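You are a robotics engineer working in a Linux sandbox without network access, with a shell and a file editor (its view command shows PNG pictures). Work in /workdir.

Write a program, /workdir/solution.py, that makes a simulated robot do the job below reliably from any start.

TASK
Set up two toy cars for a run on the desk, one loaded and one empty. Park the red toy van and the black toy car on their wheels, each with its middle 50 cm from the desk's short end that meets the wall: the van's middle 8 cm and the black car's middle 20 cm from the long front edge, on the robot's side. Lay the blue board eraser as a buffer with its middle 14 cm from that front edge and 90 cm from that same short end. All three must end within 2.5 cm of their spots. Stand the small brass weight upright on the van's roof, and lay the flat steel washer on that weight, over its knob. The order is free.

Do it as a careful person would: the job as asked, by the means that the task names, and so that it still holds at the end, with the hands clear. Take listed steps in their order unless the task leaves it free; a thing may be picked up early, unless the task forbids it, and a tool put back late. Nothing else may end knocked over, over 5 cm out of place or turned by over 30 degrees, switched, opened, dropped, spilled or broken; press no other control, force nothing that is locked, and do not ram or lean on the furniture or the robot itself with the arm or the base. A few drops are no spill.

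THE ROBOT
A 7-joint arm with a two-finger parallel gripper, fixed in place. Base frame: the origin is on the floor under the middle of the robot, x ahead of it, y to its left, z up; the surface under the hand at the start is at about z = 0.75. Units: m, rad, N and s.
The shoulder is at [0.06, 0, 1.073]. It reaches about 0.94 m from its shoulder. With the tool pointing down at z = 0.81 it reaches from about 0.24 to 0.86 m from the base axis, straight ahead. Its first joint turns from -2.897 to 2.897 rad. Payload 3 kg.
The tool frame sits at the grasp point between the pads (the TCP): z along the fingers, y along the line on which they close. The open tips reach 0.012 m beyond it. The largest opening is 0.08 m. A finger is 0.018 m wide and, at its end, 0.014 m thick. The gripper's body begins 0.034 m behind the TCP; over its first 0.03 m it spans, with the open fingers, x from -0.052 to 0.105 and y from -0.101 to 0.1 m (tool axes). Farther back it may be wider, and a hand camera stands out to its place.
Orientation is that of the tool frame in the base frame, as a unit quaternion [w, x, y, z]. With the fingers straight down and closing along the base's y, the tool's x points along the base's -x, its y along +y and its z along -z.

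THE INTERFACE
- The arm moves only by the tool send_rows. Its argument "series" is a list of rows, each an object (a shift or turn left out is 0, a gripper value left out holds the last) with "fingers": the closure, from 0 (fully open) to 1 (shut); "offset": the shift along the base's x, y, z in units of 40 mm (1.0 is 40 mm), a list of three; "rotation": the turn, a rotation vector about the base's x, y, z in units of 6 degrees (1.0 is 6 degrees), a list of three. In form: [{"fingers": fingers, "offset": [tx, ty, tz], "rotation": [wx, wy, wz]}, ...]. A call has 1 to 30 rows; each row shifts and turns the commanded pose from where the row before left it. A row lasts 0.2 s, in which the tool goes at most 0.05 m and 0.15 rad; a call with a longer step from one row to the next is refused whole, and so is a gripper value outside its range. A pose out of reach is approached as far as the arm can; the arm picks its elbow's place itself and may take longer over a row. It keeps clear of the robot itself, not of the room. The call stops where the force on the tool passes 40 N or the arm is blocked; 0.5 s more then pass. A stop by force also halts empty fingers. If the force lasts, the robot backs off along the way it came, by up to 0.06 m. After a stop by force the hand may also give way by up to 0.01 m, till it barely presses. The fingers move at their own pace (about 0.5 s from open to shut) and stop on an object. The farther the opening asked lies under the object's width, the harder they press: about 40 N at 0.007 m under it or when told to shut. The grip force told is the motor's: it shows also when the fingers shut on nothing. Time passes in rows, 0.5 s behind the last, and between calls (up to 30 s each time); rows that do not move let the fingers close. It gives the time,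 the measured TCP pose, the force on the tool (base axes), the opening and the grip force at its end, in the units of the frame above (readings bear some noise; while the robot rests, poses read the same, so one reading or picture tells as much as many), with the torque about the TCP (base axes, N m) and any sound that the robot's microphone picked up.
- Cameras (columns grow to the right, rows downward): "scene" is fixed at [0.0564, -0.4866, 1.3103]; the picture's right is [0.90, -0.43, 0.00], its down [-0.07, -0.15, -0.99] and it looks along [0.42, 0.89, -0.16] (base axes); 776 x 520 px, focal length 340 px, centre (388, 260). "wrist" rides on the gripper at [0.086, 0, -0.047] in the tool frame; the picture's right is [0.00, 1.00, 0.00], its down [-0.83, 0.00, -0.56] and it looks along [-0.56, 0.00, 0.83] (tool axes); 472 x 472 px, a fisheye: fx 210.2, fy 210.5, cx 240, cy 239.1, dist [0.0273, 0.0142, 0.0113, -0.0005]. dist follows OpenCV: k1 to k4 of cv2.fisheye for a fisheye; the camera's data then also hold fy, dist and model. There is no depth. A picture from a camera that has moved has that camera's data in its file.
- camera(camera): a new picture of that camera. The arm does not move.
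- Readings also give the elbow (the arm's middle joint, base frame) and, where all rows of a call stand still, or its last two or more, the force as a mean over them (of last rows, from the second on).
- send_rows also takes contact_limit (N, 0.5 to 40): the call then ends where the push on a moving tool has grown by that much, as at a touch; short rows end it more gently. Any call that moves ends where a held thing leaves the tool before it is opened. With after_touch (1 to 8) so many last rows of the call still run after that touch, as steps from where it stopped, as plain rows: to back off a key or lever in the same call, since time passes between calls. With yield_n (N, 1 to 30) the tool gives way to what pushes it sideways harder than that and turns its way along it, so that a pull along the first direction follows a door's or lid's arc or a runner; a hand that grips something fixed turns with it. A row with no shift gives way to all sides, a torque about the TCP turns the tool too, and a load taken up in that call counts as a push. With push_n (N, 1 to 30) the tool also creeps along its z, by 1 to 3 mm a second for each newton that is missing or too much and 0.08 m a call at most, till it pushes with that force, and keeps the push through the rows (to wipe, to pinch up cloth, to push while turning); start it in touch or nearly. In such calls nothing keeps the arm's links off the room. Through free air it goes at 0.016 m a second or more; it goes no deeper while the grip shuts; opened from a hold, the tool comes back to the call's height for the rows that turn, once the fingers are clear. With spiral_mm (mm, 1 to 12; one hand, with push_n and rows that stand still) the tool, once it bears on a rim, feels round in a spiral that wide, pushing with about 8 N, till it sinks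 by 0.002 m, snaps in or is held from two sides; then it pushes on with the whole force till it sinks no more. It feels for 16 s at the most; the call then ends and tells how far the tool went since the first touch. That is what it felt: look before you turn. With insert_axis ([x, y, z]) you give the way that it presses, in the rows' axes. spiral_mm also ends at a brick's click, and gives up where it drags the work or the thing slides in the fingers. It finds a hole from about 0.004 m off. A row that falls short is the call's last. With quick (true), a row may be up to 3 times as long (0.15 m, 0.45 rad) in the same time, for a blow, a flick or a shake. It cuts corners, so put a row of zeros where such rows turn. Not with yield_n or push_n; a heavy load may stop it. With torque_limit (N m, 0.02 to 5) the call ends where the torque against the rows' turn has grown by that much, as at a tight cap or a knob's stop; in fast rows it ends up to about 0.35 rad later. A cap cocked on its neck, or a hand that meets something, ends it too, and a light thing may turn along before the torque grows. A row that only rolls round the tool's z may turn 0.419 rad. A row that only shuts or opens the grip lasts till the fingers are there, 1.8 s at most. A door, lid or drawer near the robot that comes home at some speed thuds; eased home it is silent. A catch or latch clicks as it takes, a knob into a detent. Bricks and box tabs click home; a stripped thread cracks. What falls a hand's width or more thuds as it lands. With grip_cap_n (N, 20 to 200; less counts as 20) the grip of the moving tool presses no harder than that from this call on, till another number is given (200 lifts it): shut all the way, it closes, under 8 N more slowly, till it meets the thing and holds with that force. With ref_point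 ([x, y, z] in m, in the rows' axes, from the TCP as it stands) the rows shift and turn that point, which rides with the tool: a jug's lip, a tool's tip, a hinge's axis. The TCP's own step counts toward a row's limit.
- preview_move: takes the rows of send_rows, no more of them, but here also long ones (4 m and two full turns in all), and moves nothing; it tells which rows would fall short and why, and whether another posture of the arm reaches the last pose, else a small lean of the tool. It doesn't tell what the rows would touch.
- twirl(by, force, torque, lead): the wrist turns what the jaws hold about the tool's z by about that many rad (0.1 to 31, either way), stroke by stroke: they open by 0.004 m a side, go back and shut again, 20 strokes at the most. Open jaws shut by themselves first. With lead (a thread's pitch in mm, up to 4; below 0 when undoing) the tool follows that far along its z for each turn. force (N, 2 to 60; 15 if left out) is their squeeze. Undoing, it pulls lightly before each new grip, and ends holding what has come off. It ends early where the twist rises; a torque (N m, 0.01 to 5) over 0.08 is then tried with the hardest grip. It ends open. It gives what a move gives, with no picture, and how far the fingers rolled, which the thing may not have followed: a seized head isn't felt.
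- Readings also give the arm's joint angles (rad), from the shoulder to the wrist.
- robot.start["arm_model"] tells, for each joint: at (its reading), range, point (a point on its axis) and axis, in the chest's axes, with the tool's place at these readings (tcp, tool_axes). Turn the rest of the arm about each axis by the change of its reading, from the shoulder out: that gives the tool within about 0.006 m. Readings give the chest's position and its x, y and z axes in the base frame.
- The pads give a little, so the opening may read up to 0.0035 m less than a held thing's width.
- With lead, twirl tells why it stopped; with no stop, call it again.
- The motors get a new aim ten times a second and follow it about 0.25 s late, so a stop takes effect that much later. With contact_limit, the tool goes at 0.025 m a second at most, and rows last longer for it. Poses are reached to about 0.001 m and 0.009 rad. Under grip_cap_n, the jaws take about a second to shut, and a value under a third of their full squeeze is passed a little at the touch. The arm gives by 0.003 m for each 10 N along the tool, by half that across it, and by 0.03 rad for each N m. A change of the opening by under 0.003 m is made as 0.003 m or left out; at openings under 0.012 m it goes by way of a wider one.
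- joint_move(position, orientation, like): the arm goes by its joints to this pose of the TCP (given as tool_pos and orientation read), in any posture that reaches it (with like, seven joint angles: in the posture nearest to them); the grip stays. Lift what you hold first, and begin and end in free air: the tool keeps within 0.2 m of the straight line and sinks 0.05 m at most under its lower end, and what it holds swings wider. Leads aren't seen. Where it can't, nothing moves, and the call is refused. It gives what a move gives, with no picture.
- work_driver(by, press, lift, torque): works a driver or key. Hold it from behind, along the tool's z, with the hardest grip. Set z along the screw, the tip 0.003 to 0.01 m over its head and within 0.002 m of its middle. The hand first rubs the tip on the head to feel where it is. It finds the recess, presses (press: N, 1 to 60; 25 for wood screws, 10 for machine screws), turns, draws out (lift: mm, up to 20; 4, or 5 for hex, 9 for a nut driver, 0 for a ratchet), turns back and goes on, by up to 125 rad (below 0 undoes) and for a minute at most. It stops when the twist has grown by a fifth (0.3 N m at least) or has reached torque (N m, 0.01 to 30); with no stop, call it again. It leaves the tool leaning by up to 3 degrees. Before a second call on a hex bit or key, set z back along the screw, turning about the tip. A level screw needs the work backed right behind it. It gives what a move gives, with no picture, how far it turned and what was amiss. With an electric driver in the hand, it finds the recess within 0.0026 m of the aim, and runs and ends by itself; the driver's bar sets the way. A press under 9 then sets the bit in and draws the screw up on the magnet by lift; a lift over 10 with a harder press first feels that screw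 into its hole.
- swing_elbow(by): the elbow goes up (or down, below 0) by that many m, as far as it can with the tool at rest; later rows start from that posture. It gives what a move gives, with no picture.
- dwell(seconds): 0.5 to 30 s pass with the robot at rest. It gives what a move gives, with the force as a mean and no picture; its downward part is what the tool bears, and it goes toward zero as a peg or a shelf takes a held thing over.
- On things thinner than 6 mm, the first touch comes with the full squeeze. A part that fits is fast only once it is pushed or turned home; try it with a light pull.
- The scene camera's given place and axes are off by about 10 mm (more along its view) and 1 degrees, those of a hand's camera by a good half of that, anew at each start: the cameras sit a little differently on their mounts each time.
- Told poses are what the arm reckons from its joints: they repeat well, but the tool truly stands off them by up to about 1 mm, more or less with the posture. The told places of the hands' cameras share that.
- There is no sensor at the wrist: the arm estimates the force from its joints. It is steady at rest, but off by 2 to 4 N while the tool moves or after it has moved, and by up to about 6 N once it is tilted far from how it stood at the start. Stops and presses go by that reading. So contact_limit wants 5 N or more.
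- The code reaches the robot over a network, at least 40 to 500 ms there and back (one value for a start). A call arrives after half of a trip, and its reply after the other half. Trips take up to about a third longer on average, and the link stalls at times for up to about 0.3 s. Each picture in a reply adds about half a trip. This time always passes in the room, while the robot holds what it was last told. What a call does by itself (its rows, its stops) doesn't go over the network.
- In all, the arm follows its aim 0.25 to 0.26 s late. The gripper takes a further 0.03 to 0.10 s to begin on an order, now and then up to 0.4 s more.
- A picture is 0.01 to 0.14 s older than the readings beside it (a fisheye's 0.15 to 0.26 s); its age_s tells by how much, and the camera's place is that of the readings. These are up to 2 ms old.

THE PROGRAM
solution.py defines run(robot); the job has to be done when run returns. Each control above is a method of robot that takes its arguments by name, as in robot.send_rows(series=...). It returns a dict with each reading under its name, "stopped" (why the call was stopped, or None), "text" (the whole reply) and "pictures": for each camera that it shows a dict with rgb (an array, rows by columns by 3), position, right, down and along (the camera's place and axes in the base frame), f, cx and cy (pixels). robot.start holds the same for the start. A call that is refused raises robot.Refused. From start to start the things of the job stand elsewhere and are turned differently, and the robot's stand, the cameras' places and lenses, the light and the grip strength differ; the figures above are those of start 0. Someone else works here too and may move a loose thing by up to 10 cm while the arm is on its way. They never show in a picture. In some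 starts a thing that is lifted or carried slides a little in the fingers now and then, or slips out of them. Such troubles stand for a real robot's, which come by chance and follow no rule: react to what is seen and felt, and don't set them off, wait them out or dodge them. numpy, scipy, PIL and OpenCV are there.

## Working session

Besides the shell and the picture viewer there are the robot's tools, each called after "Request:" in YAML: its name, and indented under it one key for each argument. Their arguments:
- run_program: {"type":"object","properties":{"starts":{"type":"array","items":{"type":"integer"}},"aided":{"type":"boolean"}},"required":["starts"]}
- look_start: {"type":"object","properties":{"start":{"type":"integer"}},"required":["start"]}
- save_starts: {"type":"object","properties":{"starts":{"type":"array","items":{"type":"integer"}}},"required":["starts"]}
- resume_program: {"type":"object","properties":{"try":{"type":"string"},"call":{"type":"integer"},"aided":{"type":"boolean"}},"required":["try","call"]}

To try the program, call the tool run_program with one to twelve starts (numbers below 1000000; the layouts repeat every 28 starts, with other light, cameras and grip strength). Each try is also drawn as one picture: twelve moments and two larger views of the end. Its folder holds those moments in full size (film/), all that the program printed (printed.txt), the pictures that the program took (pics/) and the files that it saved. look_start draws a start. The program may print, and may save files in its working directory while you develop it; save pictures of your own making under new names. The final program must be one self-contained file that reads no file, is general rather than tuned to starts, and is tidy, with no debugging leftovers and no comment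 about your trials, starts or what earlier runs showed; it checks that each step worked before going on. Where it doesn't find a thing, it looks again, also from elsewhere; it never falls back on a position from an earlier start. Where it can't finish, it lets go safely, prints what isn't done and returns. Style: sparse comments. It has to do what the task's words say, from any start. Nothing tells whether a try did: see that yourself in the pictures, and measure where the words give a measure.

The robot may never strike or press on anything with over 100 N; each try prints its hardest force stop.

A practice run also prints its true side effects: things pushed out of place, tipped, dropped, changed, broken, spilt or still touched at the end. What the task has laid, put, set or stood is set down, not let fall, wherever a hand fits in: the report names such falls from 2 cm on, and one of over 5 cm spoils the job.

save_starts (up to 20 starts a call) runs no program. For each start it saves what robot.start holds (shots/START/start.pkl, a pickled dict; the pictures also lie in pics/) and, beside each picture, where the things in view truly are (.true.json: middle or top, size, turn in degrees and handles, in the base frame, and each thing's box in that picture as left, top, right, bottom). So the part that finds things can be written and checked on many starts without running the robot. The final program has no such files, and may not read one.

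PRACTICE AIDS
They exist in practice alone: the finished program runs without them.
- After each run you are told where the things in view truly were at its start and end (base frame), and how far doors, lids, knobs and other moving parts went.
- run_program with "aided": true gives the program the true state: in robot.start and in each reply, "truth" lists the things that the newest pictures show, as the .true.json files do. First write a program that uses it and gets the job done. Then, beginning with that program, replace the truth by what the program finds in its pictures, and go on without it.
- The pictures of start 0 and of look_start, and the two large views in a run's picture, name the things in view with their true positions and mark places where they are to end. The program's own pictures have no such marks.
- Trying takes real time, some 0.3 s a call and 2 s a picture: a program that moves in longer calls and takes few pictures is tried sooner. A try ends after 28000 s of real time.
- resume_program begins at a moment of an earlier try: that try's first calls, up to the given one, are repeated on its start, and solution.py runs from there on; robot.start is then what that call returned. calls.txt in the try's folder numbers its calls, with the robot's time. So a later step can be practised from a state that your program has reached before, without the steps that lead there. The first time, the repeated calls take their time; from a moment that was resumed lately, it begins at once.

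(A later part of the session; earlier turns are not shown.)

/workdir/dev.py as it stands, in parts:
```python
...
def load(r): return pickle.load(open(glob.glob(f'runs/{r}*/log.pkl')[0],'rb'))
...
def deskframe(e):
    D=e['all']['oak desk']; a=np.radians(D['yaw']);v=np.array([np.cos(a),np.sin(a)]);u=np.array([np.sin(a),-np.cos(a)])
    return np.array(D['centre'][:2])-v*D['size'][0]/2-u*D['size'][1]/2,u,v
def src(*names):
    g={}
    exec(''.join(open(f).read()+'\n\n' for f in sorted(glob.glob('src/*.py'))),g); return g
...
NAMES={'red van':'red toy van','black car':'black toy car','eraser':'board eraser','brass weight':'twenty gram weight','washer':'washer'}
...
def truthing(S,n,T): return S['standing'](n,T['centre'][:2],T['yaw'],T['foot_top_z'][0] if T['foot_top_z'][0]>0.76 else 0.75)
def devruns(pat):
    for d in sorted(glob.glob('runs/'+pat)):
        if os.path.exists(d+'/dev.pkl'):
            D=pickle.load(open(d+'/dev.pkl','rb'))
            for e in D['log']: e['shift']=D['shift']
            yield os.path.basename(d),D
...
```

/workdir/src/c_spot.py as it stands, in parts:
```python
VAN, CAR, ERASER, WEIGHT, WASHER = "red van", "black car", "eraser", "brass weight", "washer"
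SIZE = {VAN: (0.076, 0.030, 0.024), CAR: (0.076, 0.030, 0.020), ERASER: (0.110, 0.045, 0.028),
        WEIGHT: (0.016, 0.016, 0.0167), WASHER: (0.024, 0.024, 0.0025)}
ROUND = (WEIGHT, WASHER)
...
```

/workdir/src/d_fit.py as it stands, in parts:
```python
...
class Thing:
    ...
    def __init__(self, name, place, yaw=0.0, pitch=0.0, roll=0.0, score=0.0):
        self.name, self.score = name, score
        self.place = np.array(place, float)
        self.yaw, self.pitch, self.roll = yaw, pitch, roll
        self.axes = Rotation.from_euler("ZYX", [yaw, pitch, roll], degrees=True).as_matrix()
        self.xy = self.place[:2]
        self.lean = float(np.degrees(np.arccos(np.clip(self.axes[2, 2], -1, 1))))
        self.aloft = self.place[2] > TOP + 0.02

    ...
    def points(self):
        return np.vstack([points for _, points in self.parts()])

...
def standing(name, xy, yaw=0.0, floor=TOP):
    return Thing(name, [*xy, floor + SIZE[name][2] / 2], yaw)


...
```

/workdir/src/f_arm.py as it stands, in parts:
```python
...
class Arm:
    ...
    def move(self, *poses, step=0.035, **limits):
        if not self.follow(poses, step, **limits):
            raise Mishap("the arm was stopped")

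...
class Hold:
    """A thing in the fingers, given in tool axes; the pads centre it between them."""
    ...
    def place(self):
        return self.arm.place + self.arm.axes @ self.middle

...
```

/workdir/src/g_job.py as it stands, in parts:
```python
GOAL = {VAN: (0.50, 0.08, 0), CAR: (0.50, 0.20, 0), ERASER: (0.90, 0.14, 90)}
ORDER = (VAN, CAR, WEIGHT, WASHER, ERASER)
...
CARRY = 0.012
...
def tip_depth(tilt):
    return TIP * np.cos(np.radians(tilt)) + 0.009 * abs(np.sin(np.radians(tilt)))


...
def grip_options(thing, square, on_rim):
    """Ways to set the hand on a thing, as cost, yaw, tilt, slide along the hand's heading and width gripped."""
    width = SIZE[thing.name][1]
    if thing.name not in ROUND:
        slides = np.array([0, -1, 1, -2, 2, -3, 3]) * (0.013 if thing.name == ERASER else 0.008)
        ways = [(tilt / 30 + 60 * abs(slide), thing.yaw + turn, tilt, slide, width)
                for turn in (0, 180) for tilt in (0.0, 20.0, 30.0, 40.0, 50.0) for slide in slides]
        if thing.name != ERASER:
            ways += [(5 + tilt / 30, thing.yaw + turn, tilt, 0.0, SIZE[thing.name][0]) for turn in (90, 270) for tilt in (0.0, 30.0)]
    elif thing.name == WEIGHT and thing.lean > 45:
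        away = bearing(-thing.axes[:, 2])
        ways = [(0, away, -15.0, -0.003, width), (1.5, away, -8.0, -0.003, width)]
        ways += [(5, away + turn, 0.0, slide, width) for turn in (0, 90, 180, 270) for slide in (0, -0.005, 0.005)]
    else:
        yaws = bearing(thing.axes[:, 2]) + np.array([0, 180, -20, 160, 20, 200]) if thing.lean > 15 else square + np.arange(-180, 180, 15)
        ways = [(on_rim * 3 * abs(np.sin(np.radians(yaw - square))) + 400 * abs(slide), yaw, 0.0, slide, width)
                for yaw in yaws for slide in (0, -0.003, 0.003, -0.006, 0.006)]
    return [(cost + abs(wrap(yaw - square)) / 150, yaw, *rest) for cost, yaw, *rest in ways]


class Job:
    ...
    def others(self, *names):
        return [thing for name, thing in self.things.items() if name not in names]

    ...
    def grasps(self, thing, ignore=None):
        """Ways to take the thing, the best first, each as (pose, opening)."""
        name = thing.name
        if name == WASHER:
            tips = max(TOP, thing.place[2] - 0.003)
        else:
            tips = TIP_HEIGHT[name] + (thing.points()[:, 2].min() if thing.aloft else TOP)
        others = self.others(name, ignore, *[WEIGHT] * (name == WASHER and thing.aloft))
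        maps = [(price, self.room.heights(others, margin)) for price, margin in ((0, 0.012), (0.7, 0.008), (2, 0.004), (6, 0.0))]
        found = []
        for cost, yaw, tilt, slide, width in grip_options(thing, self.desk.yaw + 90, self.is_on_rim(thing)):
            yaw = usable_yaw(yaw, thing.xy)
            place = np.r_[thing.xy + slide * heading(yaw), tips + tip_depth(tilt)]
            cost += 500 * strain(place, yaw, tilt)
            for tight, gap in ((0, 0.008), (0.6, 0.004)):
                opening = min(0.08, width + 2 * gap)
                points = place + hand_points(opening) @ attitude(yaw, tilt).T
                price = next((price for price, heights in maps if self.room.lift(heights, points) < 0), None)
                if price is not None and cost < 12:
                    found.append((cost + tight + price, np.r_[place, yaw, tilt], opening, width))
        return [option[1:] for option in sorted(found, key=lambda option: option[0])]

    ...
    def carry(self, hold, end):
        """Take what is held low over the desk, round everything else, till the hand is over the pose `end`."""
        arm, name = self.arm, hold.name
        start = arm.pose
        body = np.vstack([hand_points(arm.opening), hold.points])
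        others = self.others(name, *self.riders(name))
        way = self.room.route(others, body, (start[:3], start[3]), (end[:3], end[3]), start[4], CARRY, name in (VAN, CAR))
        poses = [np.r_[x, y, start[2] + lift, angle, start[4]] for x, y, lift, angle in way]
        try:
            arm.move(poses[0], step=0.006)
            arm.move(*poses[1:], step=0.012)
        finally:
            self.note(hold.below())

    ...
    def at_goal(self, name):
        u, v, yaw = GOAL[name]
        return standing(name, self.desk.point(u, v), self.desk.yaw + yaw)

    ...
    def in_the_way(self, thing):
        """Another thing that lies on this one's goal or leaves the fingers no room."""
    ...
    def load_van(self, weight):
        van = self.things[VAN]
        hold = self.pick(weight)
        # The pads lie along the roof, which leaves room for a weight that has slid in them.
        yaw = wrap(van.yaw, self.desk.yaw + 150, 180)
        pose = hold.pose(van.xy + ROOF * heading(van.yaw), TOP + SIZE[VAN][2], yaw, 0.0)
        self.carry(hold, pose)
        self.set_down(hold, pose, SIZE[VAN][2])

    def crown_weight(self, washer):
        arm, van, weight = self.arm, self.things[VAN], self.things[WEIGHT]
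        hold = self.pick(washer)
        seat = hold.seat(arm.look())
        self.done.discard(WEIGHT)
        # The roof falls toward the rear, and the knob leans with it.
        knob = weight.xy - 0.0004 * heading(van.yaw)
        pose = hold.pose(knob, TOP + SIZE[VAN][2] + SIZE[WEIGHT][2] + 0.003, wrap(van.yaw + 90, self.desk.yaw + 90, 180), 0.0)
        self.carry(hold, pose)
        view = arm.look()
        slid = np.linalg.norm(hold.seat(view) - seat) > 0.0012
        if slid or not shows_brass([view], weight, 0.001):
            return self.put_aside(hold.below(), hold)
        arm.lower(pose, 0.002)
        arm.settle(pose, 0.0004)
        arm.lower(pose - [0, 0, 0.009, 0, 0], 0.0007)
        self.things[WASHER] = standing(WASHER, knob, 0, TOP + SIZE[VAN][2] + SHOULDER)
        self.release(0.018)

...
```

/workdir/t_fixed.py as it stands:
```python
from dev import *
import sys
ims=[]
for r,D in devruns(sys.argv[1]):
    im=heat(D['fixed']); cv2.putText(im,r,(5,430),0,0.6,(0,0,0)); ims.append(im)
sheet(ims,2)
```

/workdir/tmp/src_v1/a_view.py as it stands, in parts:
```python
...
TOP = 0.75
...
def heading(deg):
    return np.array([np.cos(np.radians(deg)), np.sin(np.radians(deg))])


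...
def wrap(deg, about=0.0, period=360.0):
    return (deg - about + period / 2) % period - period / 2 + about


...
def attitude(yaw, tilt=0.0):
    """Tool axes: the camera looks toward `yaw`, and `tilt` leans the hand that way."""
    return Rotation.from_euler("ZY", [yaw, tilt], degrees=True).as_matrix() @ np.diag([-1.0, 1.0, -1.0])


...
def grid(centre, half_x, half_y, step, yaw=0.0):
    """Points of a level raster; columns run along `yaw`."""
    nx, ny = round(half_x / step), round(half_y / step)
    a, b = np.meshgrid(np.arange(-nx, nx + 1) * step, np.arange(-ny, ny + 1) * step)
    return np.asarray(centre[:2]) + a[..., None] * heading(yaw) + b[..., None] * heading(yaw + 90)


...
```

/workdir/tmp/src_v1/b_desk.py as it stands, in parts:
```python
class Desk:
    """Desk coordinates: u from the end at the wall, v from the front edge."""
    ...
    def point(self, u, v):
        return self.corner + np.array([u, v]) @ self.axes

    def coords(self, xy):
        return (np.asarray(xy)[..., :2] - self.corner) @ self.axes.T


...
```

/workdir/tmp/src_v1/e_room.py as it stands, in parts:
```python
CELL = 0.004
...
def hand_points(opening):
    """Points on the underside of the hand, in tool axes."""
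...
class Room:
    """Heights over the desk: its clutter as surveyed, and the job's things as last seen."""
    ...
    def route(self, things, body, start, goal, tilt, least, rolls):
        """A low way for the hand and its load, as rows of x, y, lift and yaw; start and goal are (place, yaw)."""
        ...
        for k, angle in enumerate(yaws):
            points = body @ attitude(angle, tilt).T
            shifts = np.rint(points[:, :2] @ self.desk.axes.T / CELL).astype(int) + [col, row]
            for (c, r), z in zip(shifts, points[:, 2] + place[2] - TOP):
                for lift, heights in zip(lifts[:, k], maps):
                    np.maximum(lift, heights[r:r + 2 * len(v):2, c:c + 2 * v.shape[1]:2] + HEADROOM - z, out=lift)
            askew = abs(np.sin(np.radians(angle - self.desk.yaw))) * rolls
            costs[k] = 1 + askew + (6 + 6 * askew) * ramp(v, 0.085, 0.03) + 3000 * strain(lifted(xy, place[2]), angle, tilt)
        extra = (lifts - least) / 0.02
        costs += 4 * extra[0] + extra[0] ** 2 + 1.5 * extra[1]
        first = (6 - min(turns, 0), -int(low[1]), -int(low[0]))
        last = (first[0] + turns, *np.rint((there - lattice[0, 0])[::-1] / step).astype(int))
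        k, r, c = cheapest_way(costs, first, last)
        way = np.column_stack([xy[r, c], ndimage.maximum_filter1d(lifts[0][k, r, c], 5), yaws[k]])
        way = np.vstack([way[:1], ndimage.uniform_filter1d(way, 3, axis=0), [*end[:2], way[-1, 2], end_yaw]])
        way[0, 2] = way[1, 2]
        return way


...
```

Request:
run_program:
  starts: [0,4,5,6]
  aided: true

```text
start 0: the program ran to its end; ended at 304 s after 156 calls; force stops 0; side effects: none; picture: runs/012_start0/film.png
truly, at the start (base frame, m): red toy van middle [0.663, 0.165, 0.764], turned 45.0 degrees; oak desk middle [0.787, 0.313, 0.375], turned 45.0 degrees; black toy car middle [0.833, 0.302, 0.762], turned -17.0 degrees; board eraser middle [0.54, 0.136, 0.764], turned 45.0 degrees; twenty gram weight middle [0.575, 0.04, 0.758], turned 24.0 degrees; washer middle [0.719, -0.035, 0.751], turned -76.0 degrees; microphone mute key middle [0.575, 0.44, 0.925], slid to -0.0 (shut 0.0, open 0.002); microphone head middle [0.575, 0.44, 0.87], turned to -0.0 degrees (shut 0.0, open 35.0); portable drive middle [0.742, 0.265, 0.761], turned 124.0 degrees; blue toy car middle [0.685, 0.349, 0.762], turned -56.0 degrees; desk microphone middle [0.575, 0.44, 0.8], turned 45.0 degrees
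truly, at the end (base frame, m): red toy van middle [0.283, 0.397, 0.764], turned -46.0 degrees; oak desk middle [0.787, 0.313, 0.375], turned 45.0 degrees; black toy car middle [0.37, 0.48, 0.762], turned -45.0 degrees; board eraser middle [0.54, 0.136, 0.764], turned 45.0 degrees; twenty gram weight middle [0.273, 0.405, 0.782], turned 110.0 degrees; washer middle [0.719, -0.035, 0.751], turned -76.0 degrees; microphone mute key middle [0.575, 0.44, 0.925], slid to -0.0 (shut 0.0, open 0.002); microphone head middle [0.575, 0.44, 0.87], turned to -0.0 degrees (shut 0.0, open 35.0); blue toy car middle [0.685, 0.349, 0.762], turned -56.0 degrees; portable drive middle [0.742, 0.265, 0.761], turned 124.0 degrees; desk microphone middle [0.575, 0.44, 0.8], turned 45.0 degrees; white bottle cap middle [0.69, 0.477, 0.76], turned 45.0 degrees; microphone cord middle [0.653, 0.574, 0.781]; paper scrap middle [0.698, 0.556, 0.751], its own corners [[0.679, 0.526, 0.751], [0.734, 0.551, 0.751], [0.717, 0.587, 0.751], [0.662, 0.562, 0.75]], 100% lying open; thread bobbin middle [0.835, 0.481, 0.759], turned 45.0 degrees; kit leaflet middle [0.478, 0.563, 0.751], its own corners [[0.489, 0.473, 0.75], [0.567, 0.543, 0.751], [0.468, 0.653, 0.75], [0.39, 0.583, 0.75]], 100% lying open
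truly, parts that move: microphone mute key slides from 0 (shut) to 2 (open) mm: -0 at the start, -0 to -0 on the way, -0 at the end; microphone head turns from 0 (shut) to 35 (open) degrees: -0 at the start, -0 to -0 on the way, -0 at the end; top left desk drawer slides from 0 (shut) to 400 (open) mm: 0 at the start, 0 to 0 on the way, 0 at the end; phone home key slides from 0 (shut) to 2 (open) mm: -0 at the start, -0 to -0 on the way, -0 at the end; monitor screen turns from 0 (shut) to 15 (open) degrees: -0 at the start, -0 to -0 on the way, -0 at the end; top right desk drawer slides from 0 (shut) to 400 (open) mm: 0 at the start, 0 to 0 on the way, 0 at the end; red van rear left wheel turns from 0 (shut) to 360 (open) degrees: 0 at the start, -1 to 0 on the way, -1 at the end; monitor power key slides from 0 (shut) to 2 (open) mm: -0 at the start, -0 to -0 on the way, -0 at the end
brass weight: the brass weight has moved / Stopped: can't multiply sequence by non-int of type 'numpy.bool' / Not done: washer, eraser t304 calls 156 pics 32 cpu 32

start 4: the program ran to its end; ended at 283 s after 130 calls; force stops 0; side effects: none; picture: runs/012_start4/film.png
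truly, at the start (base frame, m): red toy van middle [0.629, 0.224, 0.764], turned 45.0 degrees; oak desk middle [0.752, 0.349, 0.375], turned 45.0 degrees; black toy car middle [0.792, 0.318, 0.762], turned -17.0 degrees; board eraser middle [0.521, 0.324, 0.764], turned 45.0 degrees; twenty gram weight middle [0.407, 0.301, 0.758], turned -59.0 degrees; washer middle [0.607, 0.015, 0.751], turned 22.0 degrees; microphone mute key middle [0.54, 0.476, 0.925], slid to -0.0 (shut 0.0, open 0.002); microphone head middle [0.54, 0.476, 0.87], turned to -0.0 degrees (shut 0.0, open 35.0); blue toy car middle [0.649, 0.384, 0.762], turned -56.0 degrees; desk microphone middle [0.54, 0.476, 0.8], turned 45.0 degrees; portable drive middle [0.707, 0.3, 0.761], turned 124.0 degrees
truly, at the end (base frame, m): red toy van middle [0.248, 0.432, 0.764], turned -45.0 degrees; oak desk middle [0.752, 0.349, 0.375], turned 45.0 degrees; black toy car middle [0.335, 0.516, 0.762], turned -45.0 degrees; board eraser middle [0.521, 0.324, 0.764], turned 45.0 degrees; twenty gram weight middle [0.239, 0.441, 0.782], turned 76.0 degrees; washer middle [0.607, 0.015, 0.751], turned 22.0 degrees; microphone head middle [0.54, 0.476, 0.87], turned to -0.0 degrees (shut 0.0, open 35.0); blue toy car middle [0.649, 0.384, 0.762], turned -56.0 degrees; desk microphone middle [0.54, 0.476, 0.8], turned 45.0 degrees; portable drive middle [0.707, 0.3, 0.761], turned 124.0 degrees; white bottle cap middle [0.654, 0.513, 0.76], turned 45.0 degrees; microphone cord middle [0.617, 0.61, 0.781]; paper scrap middle [0.663, 0.592, 0.751], its own corners [[0.644, 0.561, 0.751], [0.698, 0.586, 0.751], [0.681, 0.622, 0.751], [0.627, 0.597, 0.75]], 100% lying open; kit leaflet middle [0.443, 0.598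, 0.751], its own corners [[0.453, 0.508, 0.75], [0.531, 0.578, 0.751], [0.432, 0.688, 0.75], [0.354, 0.618, 0.75]], 100% lying open; red van front left wheel middle [0.272, 0.422, 0.756], turned to -1.9 degrees (shut 0.0, open 360.0); top right desk drawer middle [0.472, 0.408, 0.614], slid to 0.0 (shut 0.0, open 0.4)
truly, parts that move: microphone mute key slides from 0 (shut) to 2 (open) mm: -0 at the start, -0 to -0 on the way, -0 at the end; microphone head turns from 0 (shut) to 35 (open) degrees: -0 at the start, -0 to -0 on the way, -0 at the end; phone home key slides from 0 (shut) to 2 (open) mm: -0 at the start, -0 to -0 on the way, -0 at the end; top left desk drawer slides from 0 (shut) to 400 (open) mm: 0 at the start, 0 to 0 on the way, 0 at the end; monitor screen turns from 0 (shut) to 15 (open) degrees: -0 at the start, -0 to -0 on the way, -0 at the end; top right desk drawer slides from 0 (shut) to 400 (open) mm: 0 at the start, 0 to 0 on the way, 0 at the end; red van rear left wheel turns from 0 (shut) to 360 (open) degrees: 0 at the start, 0 to 0 on the way, 0 at the end; red van front left wheel turns from 0 (shut) to 360 (open) degrees: 0 at the start, -3 to 0 on the way, -1.9 at the end
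Stopped: can't multiply sequence by non-int of type 'numpy.bool' / Not done: washer, eraser t283 calls 130 pics 27 cpu 31

start 5: the program ran to its end; ended at 528 s after 258 calls; force stops 0; side effects: none; picture: runs/012_start5/film.png
truly, at the start (base frame, m): red toy van middle [0.643, 0.223, 0.764], turned 45.0 degrees; oak desk middle [0.752, 0.349, 0.375], turned 45.0 degrees; black toy car middle [0.792, 0.318, 0.762], turned -17.0 degrees; board eraser middle [0.383, 0.423, 0.764], turned 45.0 degrees; twenty gram weight middle [0.523, 0.393, 0.758], turned -150.0 degrees; washer middle [0.647, 0.005, 0.751], turned -27.0 degrees; microphone mute key middle [0.54, 0.476, 0.925], slid to -0.0 (shut 0.0, open 0.002); microphone head middle [0.54, 0.476, 0.87], turned to -0.0 degrees (shut 0.0, open 35.0); desk microphone middle [0.54, 0.476, 0.8], turned 45.0 degrees; kit leaflet middle [0.443, 0.598, 0.751], its own corners [[0.453, 0.508, 0.75], [0.531, 0.578, 0.751], [0.432, 0.688, 0.75], [0.354, 0.618, 0.75]], 100% lying open; blue toy car middle [0.649, 0.384, 0.762], turned -56.0 degrees; white bottle cap middle [0.654, 0.513, 0.76], turned 45.0 degrees; microphone cord middle [0.617, 0.61, 0.781]; phone home key middle [0.433, 0.716, 0.761], slid to -0.0 (shut 0.0, open 0.002); top right desk drawer middle [0.472, 0.408, 0.614], slid to 0.0 (shut 0.0, open 0.4); paper scrap middle [0.663, 0.592, 0.751], its own corners [[0.644, 0.561, 0.751], [0.698, 0.586, 0.751], [0.681, 0.622, 0.751], [0.627, 0.597, 0.75]], 100% lying open
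truly, at the end (base frame, m): red toy van middle [0.248, 0.432, 0.764], turned -45.0 degrees; oak desk middle [0.752, 0.349, 0.375], turned 45.0 degrees; black toy car middle [0.333, 0.516, 0.762], turned -45.0 degrees; board eraser middle [0.573, 0.19, 0.764], turned 45.0 degrees; twenty gram weight middle [0.523, 0.393, 0.758], turned -150.0 degrees; washer middle [0.647, 0.005, 0.751], turned -27.0 degrees; black car rear right wheel middle [0.31, 0.525, 0.756], turned to -2210.0 degrees (shut 0.0, open 360.0); black car front right wheel middle [0.343, 0.492, 0.756], turned to -1930.9 degrees (shut 0.0, open 360.0); kit leaflet middle [0.443, 0.598, 0.751], its own corners [[0.453, 0.508, 0.75], [0.531, 0.578, 0.751], [0.432, 0.688, 0.75], [0.354, 0.618, 0.75]], 100% lying open; microphone head middle [0.54, 0.476, 0.87], turned to -0.0 degrees (shut 0.0, open 35.0); phone home key middle [0.433, 0.716, 0.761], slid to -0.0 (shut 0.0, open 0.002); open bead bag middle [0.3, 0.818, 0.759]; desk microphone middle [0.54, 0.476, 0.8], turned 45.0 degrees; top left desk drawer middle [0.166, 0.715, 0.614], slid to 0.0 (shut 0.0, open 0.4); pen middle [0.489, 0.746, 0.765], turned 48.0 degrees
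truly, parts that move: microphone mute key slides from 0 (shut) to 2 (open) mm: -0 at the start, -0 to -0 on the way, -0 at the end; microphone head turns from 0 (shut) to 35 (open) degrees: -0 at the start, -0 to -0 on the way, -0 at the end; phone home key slides from 0 (shut) to 2 (open) mm: -0 at the start, -0 to -0 on the way, -0 at the end; top right desk drawer slides from 0 (shut) to 400 (open) mm: 0 at the start, 0 to 0 on the way, 0 at the end; top left desk drawer slides from 0 (shut) to 400 (open) mm: 0 at the start, 0 to 0 on the way, 0 at the end; monitor screen turns from 0 (shut) to 15 (open) degrees: -0 at the start, -0 to -0 on the way, -0 at the end; red van rear left wheel turns from 0 (shut) to 360 (open) degrees: 0 at the start, 0 to 0 on the way, 0 at the end; monitor power key slides from 0 (shut) to 2 (open) mm: -0 at the start, -0 to -0 on the way, -0 at the end
is no room to take the brass weight / brass weight: there is no room to take the brass weight / brass weight: there is no room to take the brass weight / brass weight: there is no room to take the brass weight / brass weight: there is no room to take the brass weight / Not done: brass weight, washer t528 calls 258 pics 60 cpu 52

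start 6: the program ran to its end; ended at 294 s after 133 calls; force stops 0; side effects: none; picture: runs/012_start6/film.png
truly, at the start (base frame, m): red toy van middle [0.633, 0.19, 0.764], turned 45.0 degrees; oak desk middle [0.752, 0.349, 0.375], turned 45.0 degrees; black toy car middle [0.792, 0.318, 0.762], turned -17.0 degrees; board eraser middle [0.344, 0.373, 0.764], turned 45.0 degrees; twenty gram weight middle [0.479, 0.251, 0.758], turned -103.0 degrees; washer middle [0.509, 0.087, 0.751], turned -126.0 degrees
truly, at the end (base frame, m): red toy van middle [0.249, 0.43, 0.764], turned -45.0 degrees; oak desk middle [0.752, 0.349, 0.375], turned 45.0 degrees; black toy car middle [0.335, 0.515, 0.762], turned -46.0 degrees; board eraser middle [0.344, 0.373, 0.764], turned 45.0 degrees; twenty gram weight middle [0.241, 0.438, 0.782], turned -13.0 degrees; washer middle [0.509, 0.087, 0.751], turned -126.0 degrees; microphone mute key middle [0.54, 0.476, 0.925], slid to -0.0 (shut 0.0, open 0.002); microphone head middle [0.54, 0.476, 0.87], turned to -0.0 degrees (shut 0.0, open 35.0); desk microphone middle [0.54, 0.476, 0.8], turned 45.0 degrees; blue toy car middle [0.649, 0.384, 0.762], turned -56.0 degrees; white bottle cap middle [0.654, 0.513, 0.76], turned 45.0 degrees; portable drive middle [0.707, 0.3, 0.761], turned 124.0 degrees; kit leaflet middle [0.443, 0.598, 0.751], its own corners [[0.453, 0.508, 0.75], [0.531, 0.578, 0.751], [0.432, 0.688, 0.75], [0.354, 0.618, 0.75]], 100% lying open; red van front left wheel middle [0.273, 0.42, 0.756], turned to -1.2 degrees (shut 0.0, open 360.0); paper scrap middle [0.663, 0.592, 0.751], its own corners [[0.644, 0.561, 0.751], [0.698, 0.586, 0.751], [0.681, 0.622,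 0.751], [0.627, 0.597, 0.75]], 100% lying open; top right desk drawer middle [0.472, 0.408, 0.614], slid to 0.0 (shut 0.0, open 0.4)
truly, parts that move: microphone mute key slides from 0 (shut) to 2 (open) mm: -0 at the start, -0 to -0 on the way, -0 at the end; microphone head turns from 0 (shut) to 35 (open) degrees: -0 at the start, -0 to -0 on the way, -0 at the end; top left desk drawer slides from 0 (shut) to 400 (open) mm: 0 at the start, 0 to 0 on the way, 0 at the end; phone home key slides from 0 (shut) to 2 (open) mm: -0 at the start, -0 to -0 on the way, -0 at the end; monitor screen turns from 0 (shut) to 15 (open) degrees: -0 at the start, -0 to -0 on the way, -0 at the end; top right desk drawer slides from 0 (shut) to 400 (open) mm: 0 at the start, 0 to 0 on the way, 0 at the end; red van rear left wheel turns from 0 (shut) to 360 (open) degrees: 0 at the start, -1.9 to 0 on the way, -1.9 at the end; red van front left wheel turns from 0 (shut) to 360 (open) degrees: 0 at the start, -1.2 to 0 on the way, -1.2 at the end
Stopped: can't multiply sequence by non-int of type 'numpy.bool' / Not done: washer, eraser t294 calls 133 pics 26 cpu 32
```

```bash
cd /workdir && sed -n 7,42p runs/012_start5/out.txt | cut -c1-200; grep -B3 -A6 "is_still" runs/012_start0/out.txt | cut -c1-200; python t_fixed.py '012*'
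```

```text
  #48-48 t106 p15 sight red van -> red van(0.6421 0.2235 0.7620 y45 l0 s0.52)[err [-0.9  0.5 -2. ] y0 tl0] |  w0.0800
  #48-55 t118 p16 pick red van -> [ 0.001  -0.      0.0038] | [ 0.6427  0.2242  0.7658 44.9217 -0.2302] w0.0286
      route (0.93 0.21 h12 y45) (0.90 0.19 h12 y-45) (0.82 0.11 h12 y-45) (0.74 0.09 h12 y-45) (0.66 0.09 h12 y-45) (0.58 0.07 h12 y-45) (0.50 0.08 h12 y-45) maxlift 12 n0
  #55-59 t137 p16 carry red van -> None | [  0.2499   0.4304   0.7777 -45.2835  -0.1233] w0.0286
  #61-65 t149 p16 release 0.039 -> None | [  0.2482   0.4304   0.8049 -45.2841  -0.194 ] w0.0796
  #68-68 t152 p17 sight red van -> red van(0.2474 0.4318 0.7620 y-46 l0 s0.47)[err [-0.6 -0.2 -2. ] y-1 tl0] |  w0.0796
  #76-76 t169 p19 sight black car -> black car(0.7901 0.3179 0.7600 y-17 l0 s0.58)[err [-1.9 -0.1 -2. ] y0 tl0] |  w0.0796
  #76-85 t183 p20 pick black car -> [-0.0248  0.     -0.0012] | [  0.8128   0.3111   0.7673 163.2719  19.815 ] w0.0296
      route (0.98 0.40 h28 y163) (1.06 0.34 h12 y133) (1.01 0.20 h12 y133) (0.87 0.09 h12 y133) (0.74 0.09 h12 y133) (0.61 0.08 h27 y133) (0.52 0.20 h12 y135) maxlift 28 n16
      stop#88 stopped in row 23: the held thing left the tool; the commanded pose is now the measured on [0.513, 0.1815, 0.7803] [1.6, 2.0, 0.1] 0.0
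  #85-88 carry <<run_path>.Hold object at 0x7fe960be8b90> RAISED Mishap('it slipped from the fingers')
black car: it slipped from the fingers
  #93-93 t204 p21 search black car -> None |  w0.0800
  #93-93 t204 p21 sight black car -> black car(0.5029 0.2046 0.7600 y-51 l0 s0.00)[err [ 121.9 -132.4   -2. ] y1 tl0] |  w0.0800
  #101-101 t219 p23 search black car -> black car(0.3882 0.3276 0.7600 y127 l0 s0.47)[err [ 7.2 -9.4 -2. ] y179 tl0] |  w0.0800
  #93-101 t219 p23 find black car -> None |  w0.0800
  #104-104 t226 p24 search black car -> black car(0.3783 0.3404 0.7600 y120 l0 s0.70)[err [-2.7  3.4 -2. ] y172 tl0] |  w0.0800
  #106-106 t228 p25 sight black car -> black car(0.3796 0.3378 0.7600 y128 l0 s0.57)[err [-1.4  0.8 -2. ] y180 tl0] |  w0.0800
  #112-112 t241 p27 sight black car -> black car(0.3798 0.3373 0.7600 y128 l0 s0.56)[err [-1.2  0.3 -2. ] y180 tl0] |  w0.0800
  #112-119 t252 p28 pick black car -> [0.0004 0.     0.0057] | [  0.38     0.338    0.7657 127.6387   0.204 ] w0.0290
      route (0.66 0.11 h27 y128) (0.66 0.09 h17 y128) (0.62 0.08 h12 y128) (0.58 0.08 h27 y128) (0.54 0.12 h27 y128) (0.50 0.16 h12 y128) (0.50 0.20 h12 y135) maxlift 27 n17
  #119-122 t263 p28 carry black car -> None | [  0.3327   0.5161   0.7778 134.4605  -0.0274] w0.0290
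  #123-127 t274 p28 release 0.035 -> None | [  0.3319   0.5162   0.8003 134.4606   0.017 ] w0.0800
  #130-130 t277 p29 sight black car -> black car(0.3322 0.5158 0.7600 y-45 l0 s0.66)[err [-0.8 -0.2 -2. ] y-0 tl0] |  w0.0800
  #138-138 t293 p31 sight brass weight -> brass weight(0.5229 0.3935 0.7583 y0 l0 s0.65)[err [-0.1  0.5  0.3] y0 tl0] |  w0.0800
  #138-138 pick brass weight(0.5229 0.3935 0.7583 y0 l0 s0.65)[err [-0.1  0.5  0.3] y0 tl0] RAISED Mishap('there is no room to take the brass weight')
brass weight: there is no room to take the brass weight
  #146-146 t310 p33 sight brass weight -> brass weight(0.5230 0.3934 0.7583 y0 l0 s0.66)[err [0.  0.4 0.3] y0 tl0] |  w0.0800
  #146-146 pick brass weight(0.5230 0.3934 0.7583 y0 l0 s0.66)[err [0.  0.4 0.3] y0 tl0] RAISED Mishap('there is no room to take the brass weight')
brass weight: there is no room to take the brass weight
  #154-154 t326 p35 sight brass weight -> brass weight(0.5230 0.3935 0.7583 y0 l0 s0.65)[err [0.  0.5 0.3] y0 tl0] |  w0.0800
  #154-154 pick brass weight(0.5230 0.3935 0.7583 y0 l0 s0.65)[err [0.  0.5 0.3] y0 tl0] RAISED Mishap('there is no room to take the brass weight')
brass weight: there is no room to take the brass weight
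  #162-162 t343 p37 sight brass weight -> brass weight(0.5230 0.3934 0.7583 y0 l0 s0.64)[err [-0.   0.4  0.3] y0 tl0] |  w0.0800
  #162-162 pick brass weight(0.5230 0.3934 0.7583 y0 l0 s0.64)[err [-0.   0.4  0.3] y0 tl0] RAISED Mishap('there is no room to take the brass weight')
brass weight: there is no room to take the brass weight
  #90-94 t195 p20 release 0.035 -> None | [  0.374    0.4754   0.8039 134.9704  20.1587] w0.0800
  #97-97 t198 p21 sight black car -> black car(0.3692 0.4807 0.7600 y-45 l0 s0.67)[err [-0.8  0.7 -2. ] y-0 tl0] |  w0.0800
  #105-105 t212 p23 sight brass weight -> brass weight(0.5744 0.0411 0.7583 y0 l0 s0.67)[err [-0.6  1.1  0.3] y-0 tl0] |  w0.0800
  #108-108 t215 p24 is_still brass weight -> False |  w0.0800
  #105-108 pick brass weight(0.5744 0.0411 0.7583 y0 l0 s0.67)[err [-83.6  28.1   0.3] y-0 tl0] RAISED Mishap('the brass weight has moved')
brass weight: the brass weight has moved
  #117-117 t230 p26 search brass weight -> None |  w0.0800
  #117-117 t230 p26 sight brass weight -> brass weight(0.5679 0.0353 0.7580 y228 l90 s0.02)[err [-90.1  22.3   0. ] y-0 tl0] |  w0.0800
  #125-125 t244 p28 search brass weight -> brass weight(0.6578 0.0141 0.7583 y-45 l0 s0.70)[err [-0.2  1.1  0.3] y-0 tl0] |  w0.0800
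  #117-125 t244 p28 find brass weight -> None |  w0.0800
```

View /workdir/tmp/w.png

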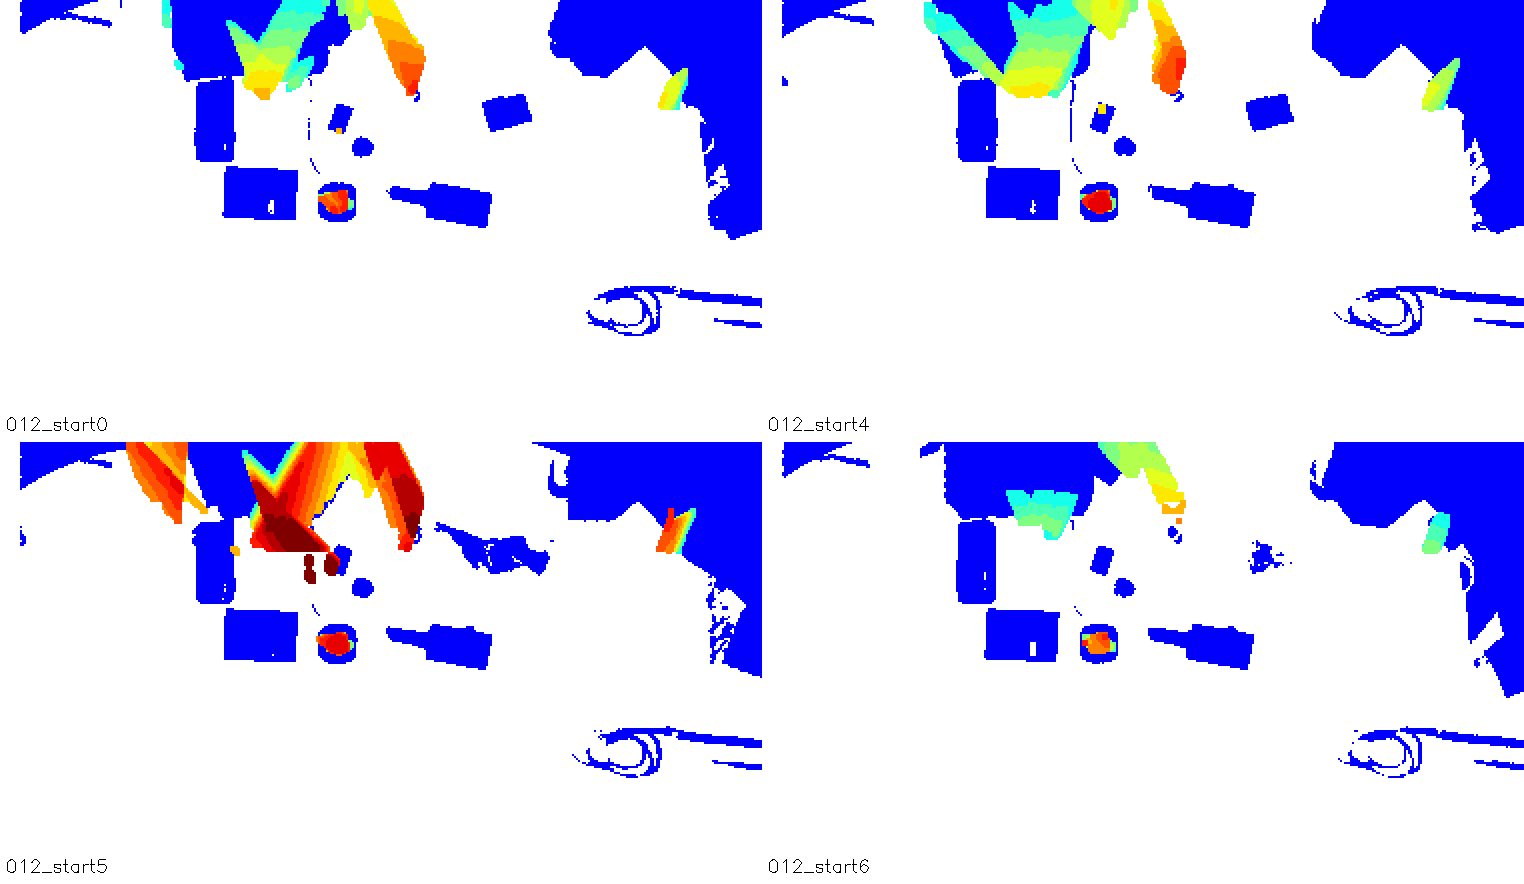

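```bash
cd /workdir && python - <<'P'
p='src/d_fit.py'; s=open(p).read()
s=s.replace("self.aloft = self.place[2] > TOP + 0.02","self.aloft = bool(self.place[2] > TOP + 0.02)")
open(p,'w').write(s)
p='src/g_job.py'; s=open(p).read()
s=s.replace("ways = [(0, away, -15.0, -0.003, width), (1.5, away, -8.0, -0.003, width)]","ways = [(0, away, -15.0, -0.001, width), (1.5, away, -8.0, -0.002, width)]")
s=s.replace('''        ways = [(on_rim * 3 * abs(np.sin(np.radians(yaw - square))) + 400 * abs(slide), yaw, 0.0, slide, width)
                for yaw in yaws for slide in (0, -0.003, 0.003, -0.006, 0.006)]
''','''        stances = [(0.0, slide) for slide in (0, -0.003, 0.003, -0.006, 0.006)] + [(-8.0, 0.003), (-16.0, 0.003)]
        ways = [(on_rim * 3 * abs(np.sin(np.radians(yaw - square))) + 400 * abs(slide) - tilt / 16, yaw, tilt, slide, width)
                for yaw in yaws for tilt, slide in stances]
''')
s=s.replace("place = np.r_[thing.xy + slide * heading(yaw), tips + tip_depth(tilt)]","place = np.r_[thing.xy + (slide + 0.009 * np.sin(np.radians(tilt))) * heading(yaw), tips + tip_depth(tilt)]")
s=s.replace("TOP + SIZE[VAN][2], yaw, 0.0)","TOP + SIZE[VAN][2], yaw, self.arm.tilt)")
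s=s.replace("self.desk.yaw + 90, 180), 0.0)","self.desk.yaw + 90, 180), arm.tilt)")
s=s.replace("ways = [(tilt / 30 + 60 * abs(slide),","ways = [(tilt / 30 + 60 * abs(slide) + 2 * (abs(slide) > 0.2 * SIZE[thing.name][0]),")
s=s.replace("arm.move(*poses[1:], step=0.012)","arm.move(*poses[1:], step=0.01)")
open(p,'w').write(s)
p='src/e_room.py'; s=open(p).read()
s=s.replace('''        extra = (lifts - least) / 0.02
        costs += 4 * extra[0] + extra[0] ** 2 + 1.5 * extra[1]
        first = (6 - min(turns, 0), -int(low[1]), -int(low[0]))
''','''        first = (6 - min(turns, 0), -int(low[1]), -int(low[0]))
        lifts[0][first] = least
        extra = (lifts - least) / 0.02
        costs += 4 * extra[0] + extra[0] ** 2 + 1.5 * extra[1]
''')
open(p,'w').write(s)
P
cat > t_order.py <<'P'
from dev import *
import json,sys,time
S=src(); globals().update(S)
class R0: start=pickle.load(open('shots/0/start.pkl','rb'))
FIX=next(devruns('012_start5'))[1]['fixed']
def layout(k):
    T={}
    for f in glob.glob(f'shots/{k}/**/*.true.json',recursive=True):
        d=json.load(open(f)); d=d if isinstance(d,list) else d.get('things',d)
        for t in d: T[t['name']]=t
    return T
class A: pass
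def job(T):
    c,u,v=deskframe({'all':T}); J=Job(R0); J.desk=Desk(c,-45); R=J.room=Room.__new__(Room); R.desk=J.desk
    R.points=grid(J.desk.point(0.76,0.28),0.76,0.44,CELL,-45); R.origin=J.desk.coords(R.points[0,0]); R.u,R.v=np.moveaxis(J.desk.coords(R.points),-1,0); R.fixed=FIX.copy()
    for n in ORDER: J.things[n]=truthing(S,n,T[NAMES[n]])
    return J
def step(J,n):
    th=J.things[n]; G=J.grasps(th); b=J.in_the_way(th)
    if not G: return 'NOGRASP',99
    pose=G[0][0]; a=A(); a.place=pose[:3]; a.axes=attitude(*pose[3:]); h=Hold(th,a)
    body=np.vstack([hand_points(SIZE[n][1]),h.points])
    g=J.at_goal(n).xy if n in GOAL else J.desk.point(0.489,0.08); y={VAN:-45 if pose[3]<135 else 135,CAR:wrap(135,pose[3],180),WEIGHT:135,ERASER:pose[3]}.get(n,45)
    e=h.pose(g,TOP,y,pose[4]); w=J.room.route(J.others(n),body,(pose[:3],pose[3]),(e[:3],y),pose[4],CARRY,n in(VAN,CAR))
    far=np.linalg.norm(w[:,:2]-e[:2],axis=1)>(0.045 if n in ROUND else -1); k=int(((w[:,2]>0.016)&far).sum())
    J.things[n]=J.at_goal(n) if n in GOAL else standing(n,g,0,0.774)
    return '%s%s t%.0f n%d v%.0f'%(n[-3:],'(B %s)'%b.name[-3:] if b else '',pose[4],k,J.desk.coords(w[:,:2])[3:,1].min()*100),k
if __name__=='__main__':
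  ords={'a':(VAN,CAR,WEIGHT,WASHER,ERASER),'b':(CAR,VAN,WEIGHT,WASHER,ERASER),'c':(VAN,ERASER,CAR,WEIGHT,WASHER)}
  for k in range(int(sys.argv[1]),28,2):
    T=layout(k)
    if not all(NAMES[n] in T for n in ORDER): print(k,'missing'); continue
    out='%2d '%k+' '.join('%.0f,%.0f'%tuple(job(T).desk.coords(T[NAMES[n]]['centre'])*100) for n in (VAN,ERASER,WEIGHT,WASHER))
    for key,o in ords.items():
        J=job(T); res=[step(J,n) for n in o]; out+=' |%s '%key+'; '.join(r for r,n in res if n or 'B' in r)
    print(out,flush=True)
P
(python t_order.py 0 > tmp/o0 2>&1 & python t_order.py 1 > tmp/o1 2>&1; wait); sort -n tmp/o0 tmp/o1
```

```text
 0 93,19 87,8 96,4 111,8 |a ght t0 n3 v5; her t0 n1 v8 |b car t20 n17 v17; ght t0 n3 v5; her t0 n1 v8 |c ght t0 n3 v5; her t0 n1 v8
 1 91,6 66,7 78,23 97,4 |a ght t0 n3 v8; her t0 n1 v5 |b ght t0 n3 v8; her t0 n1 v5 |c ght t0 n3 v8; her t0 n1 v5
 2 94,17 75,11 103,14 79,17 |a ght t0 n3 v8; her t0 n2 v8 |b ght t0 n3 v8; her t0 n2 v8 |c ght t0 n3 v8; her t0 n2 v8
 3 91,10 83,13 86,5 108,8 |a ght t0 n3 v6; her t0 n1 v8 |b ght t0 n3 v6; her t0 n1 v8 |c ght t0 n3 v6; her t0 n1 v8
 4 92,20 77,20 70,10 105,4 |a van t0 n16 v8; car t20 n16 v9; ght t0 n3 v8; her t0 n2 v6 |b car t20 n16 v9; van t0 n16 v8; ght t0 n3 v8; her t0 n2 v6 |c van t0 n16 v8; ght t0 n3 v8; her t0 n2 v6
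 5 93,21 60,17 72,25 108,6 |a car t20 n12 v7; ght t-8 n6 v8; her t0 n2 v8 |b ght t-8 n6 v8; her t0 n2 v8 |c ght t-8 n3 v8; her t0 n2 v8
 6 94,18 61,11 79,12 93,2 |a car t20 n8 v18; ght t0 n3 v8; her t0 n2 v4 |b car t20 n8 v9; van t0 n10 v8; ght t0 n3 v8; her t0 n2 v4 |c ght t0 n3 v8; her t0 n2 v4
 7 95,10 74,7 74,17 101,7 |a van t0 n13 v8; car t0 n12 v17; ght t0 n3 v8; her t0 n2 v8 |b car t0 n12 v17; van t0 n13 v8; ght t0 n3 v8; her t0 n2 v8 |c van t0 n13 v8; ght t0 n3 v8; her t0 n2 v8
 8 92,9 58,13 104,10 107,10 |a van(B ser) t0 n0 v8; ght t0 n2 v8; her t0 n2 v8 |b van(B ser) t0 n22 v8; ght t0 n2 v8; her t0 n2 v8 |c van(B ser) t0 n0 v8; ght t0 n3 v8; her t0 n2 v8
 9 91,7 72,14 66,9 81,7 |a van t0 n22 v8; car t30 n22 v17; ght t0 n3 v8; her t0 n2 v8 |b car t30 n22 v17; van t0 n22 v8; ght t0 n3 v8; her t0 n2 v8 |c van t0 n22 v8; ght t0 n3 v8; her t0 n2 v8
10 94,19 80,18 57,11 97,3 |a ght t0 n4 v8; her t0 n2 v5 |b ght t0 n4 v8; her t0 n2 v5 |c ght t0 n4 v8; her t0 n2 v5
11 95,8 65,10 73,3 104,4 |a ght t0 n3 v5; her t0 n2 v6 |b ght t0 n3 v5; her t0 n2 v6 |c ght t0 n3 v5; her t0 n2 v6
12 93,18 73,10 76,28 94,6 |a ght t-16 n3 v8; her t0 n2 v7 |b ght t-16 n3 v8; her t0 n2 v7 |c ser(B her) t0 n0 v11; ght t-16 n3 v8; her t0 n2 v7
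13 93,19 81,6 64,2 107,11 |a ght t-16 n4 v4; her t0 n2 v8 |b ght t-16 n4 v4; her t0 n2 v8 |c ght t-16 n4 v4; her t0 n2 v8
14 92,21 61,17 65,14 122,3 |a car t20 n11 v7; ght t0 n3 v8; her t0 n1 v4 |b ght t0 n3 v8; her t0 n1 v4 |c ser t0 n14 v14; ght t0 n3 v8; her t0 n1 v4
15 95,19 59,15 91,5 110,8 |a van t0 n22 v8; car t0 n22 v17; ght t0 n3 v7; her t0 n1 v8 |b car t0 n22 v11; van t0 n22 v8; ght t0 n3 v7; her t0 n1 v8 |c van t0 n22 v8; ser(B ght) t0 n0 v14; ght t0 n3 v5; her t0 n2 v8
16 91,14 76,19 82,12 79,12 |a van t0 n9 v8; car t30 n6 v8; ght t0 n3 v8; her t0 n1 v8 |b car t30 n10 v9; van t0 n9 v8; ght t0 n3 v8; her t0 n1 v8 |c van t0 n9 v8; ght t0 n3 v8; her t0 n1 v8
17 92,20 72,5 79,13 107,5 |a ght t0 n3 v8; her t0 n1 v7 |b ght t0 n3 v8; her t0 n1 v7 |c ght t0 n3 v8; her t0 n1 v7
18 95,5 82,17 61,14 79,6 |a ght t0 n3 v8; her t-8 n1 v7 |b ght t0 n3 v8; her t-8 n1 v7 |c ght t0 n3 v8; her t-8 n1 v7
19 93,20 66,16 59,3 110,9 |a ght t0 n3 v5; her t0 n1 v7 |b ght t0 n3 v5; her t0 n1 v7 |c ght t0 n3 v5; her t0 n1 v8
20 93,10 62,15 69,7 104,13 |a van t0 n22 v8; car t30 n22 v17; ght t0 n11 v8; her t0 n1 v8 |b car t30 n22 v17; van t0 n22 v8; ght t0 n11 v8; her t0 n1 v8 |c van t0 n22 v8; ght t0 n3 v8; her t0 n1 v8
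21 92,6 75,16 96,6 82,10 |a ght t0 n4 v8; her t0 n1 v8 |b ght t0 n4 v8; her t0 n1 v8 |c ght t0 n4 v8; her t0 n1 v8
22 92,5 68,16 77,19 82,12 |a ght t0 n3 v7; her t0 n2 v7 |b ght t0 n3 v7; her t0 n2 v7 |c ght t0 n3 v8; her t0 n2 v8
23 92,13 72,14 82,21 97,3 |a van t0 n22 v8; car t20 n23 v15; ght t0 n3 v8; her t0 n2 v4 |b car t20 n30 v15; van t0 n22 v8; ght t0 n3 v8; her t0 n2 v4 |c van t0 n22 v8; car t20 n10 v17; ght t0 n3 v8; her t0 n2 v4
24 93,13 66,8 75,19 96,4 |a ght t0 n3 v8; her t0 n1 v6 |b ght t0 n3 v8; her t0 n1 v6 |c ght t0 n3 v8; her t0 n1 v6
25 95,8 84,8 61,8 109,9 |a ght t0 n3 v8; her t0 n1 v8 |b ght t0 n3 v8; her t0 n1 v8 |c ght t0 n3 v8; her t0 n1 v8
26 95,17 80,16 63,19 105,10 |a van t0 n5 v8; ght t0 n3 v8; her t0 n1 v8 |b car t20 n11 v13; van t0 n5 v8; ght t0 n3 v8; her t0 n1 v8 |c van t0 n5 v8; ght t0 n3 v8; her t0 n1 v8
27 94,9 62,19 76,18 82,20 |a ght t0 n3 v8; her t0 n2 v8 |b ght t0 n3 v8; her t0 n2 v8 |c car t0 n5 v17; ght t0 n3 v8; her t0 n2 v8
```

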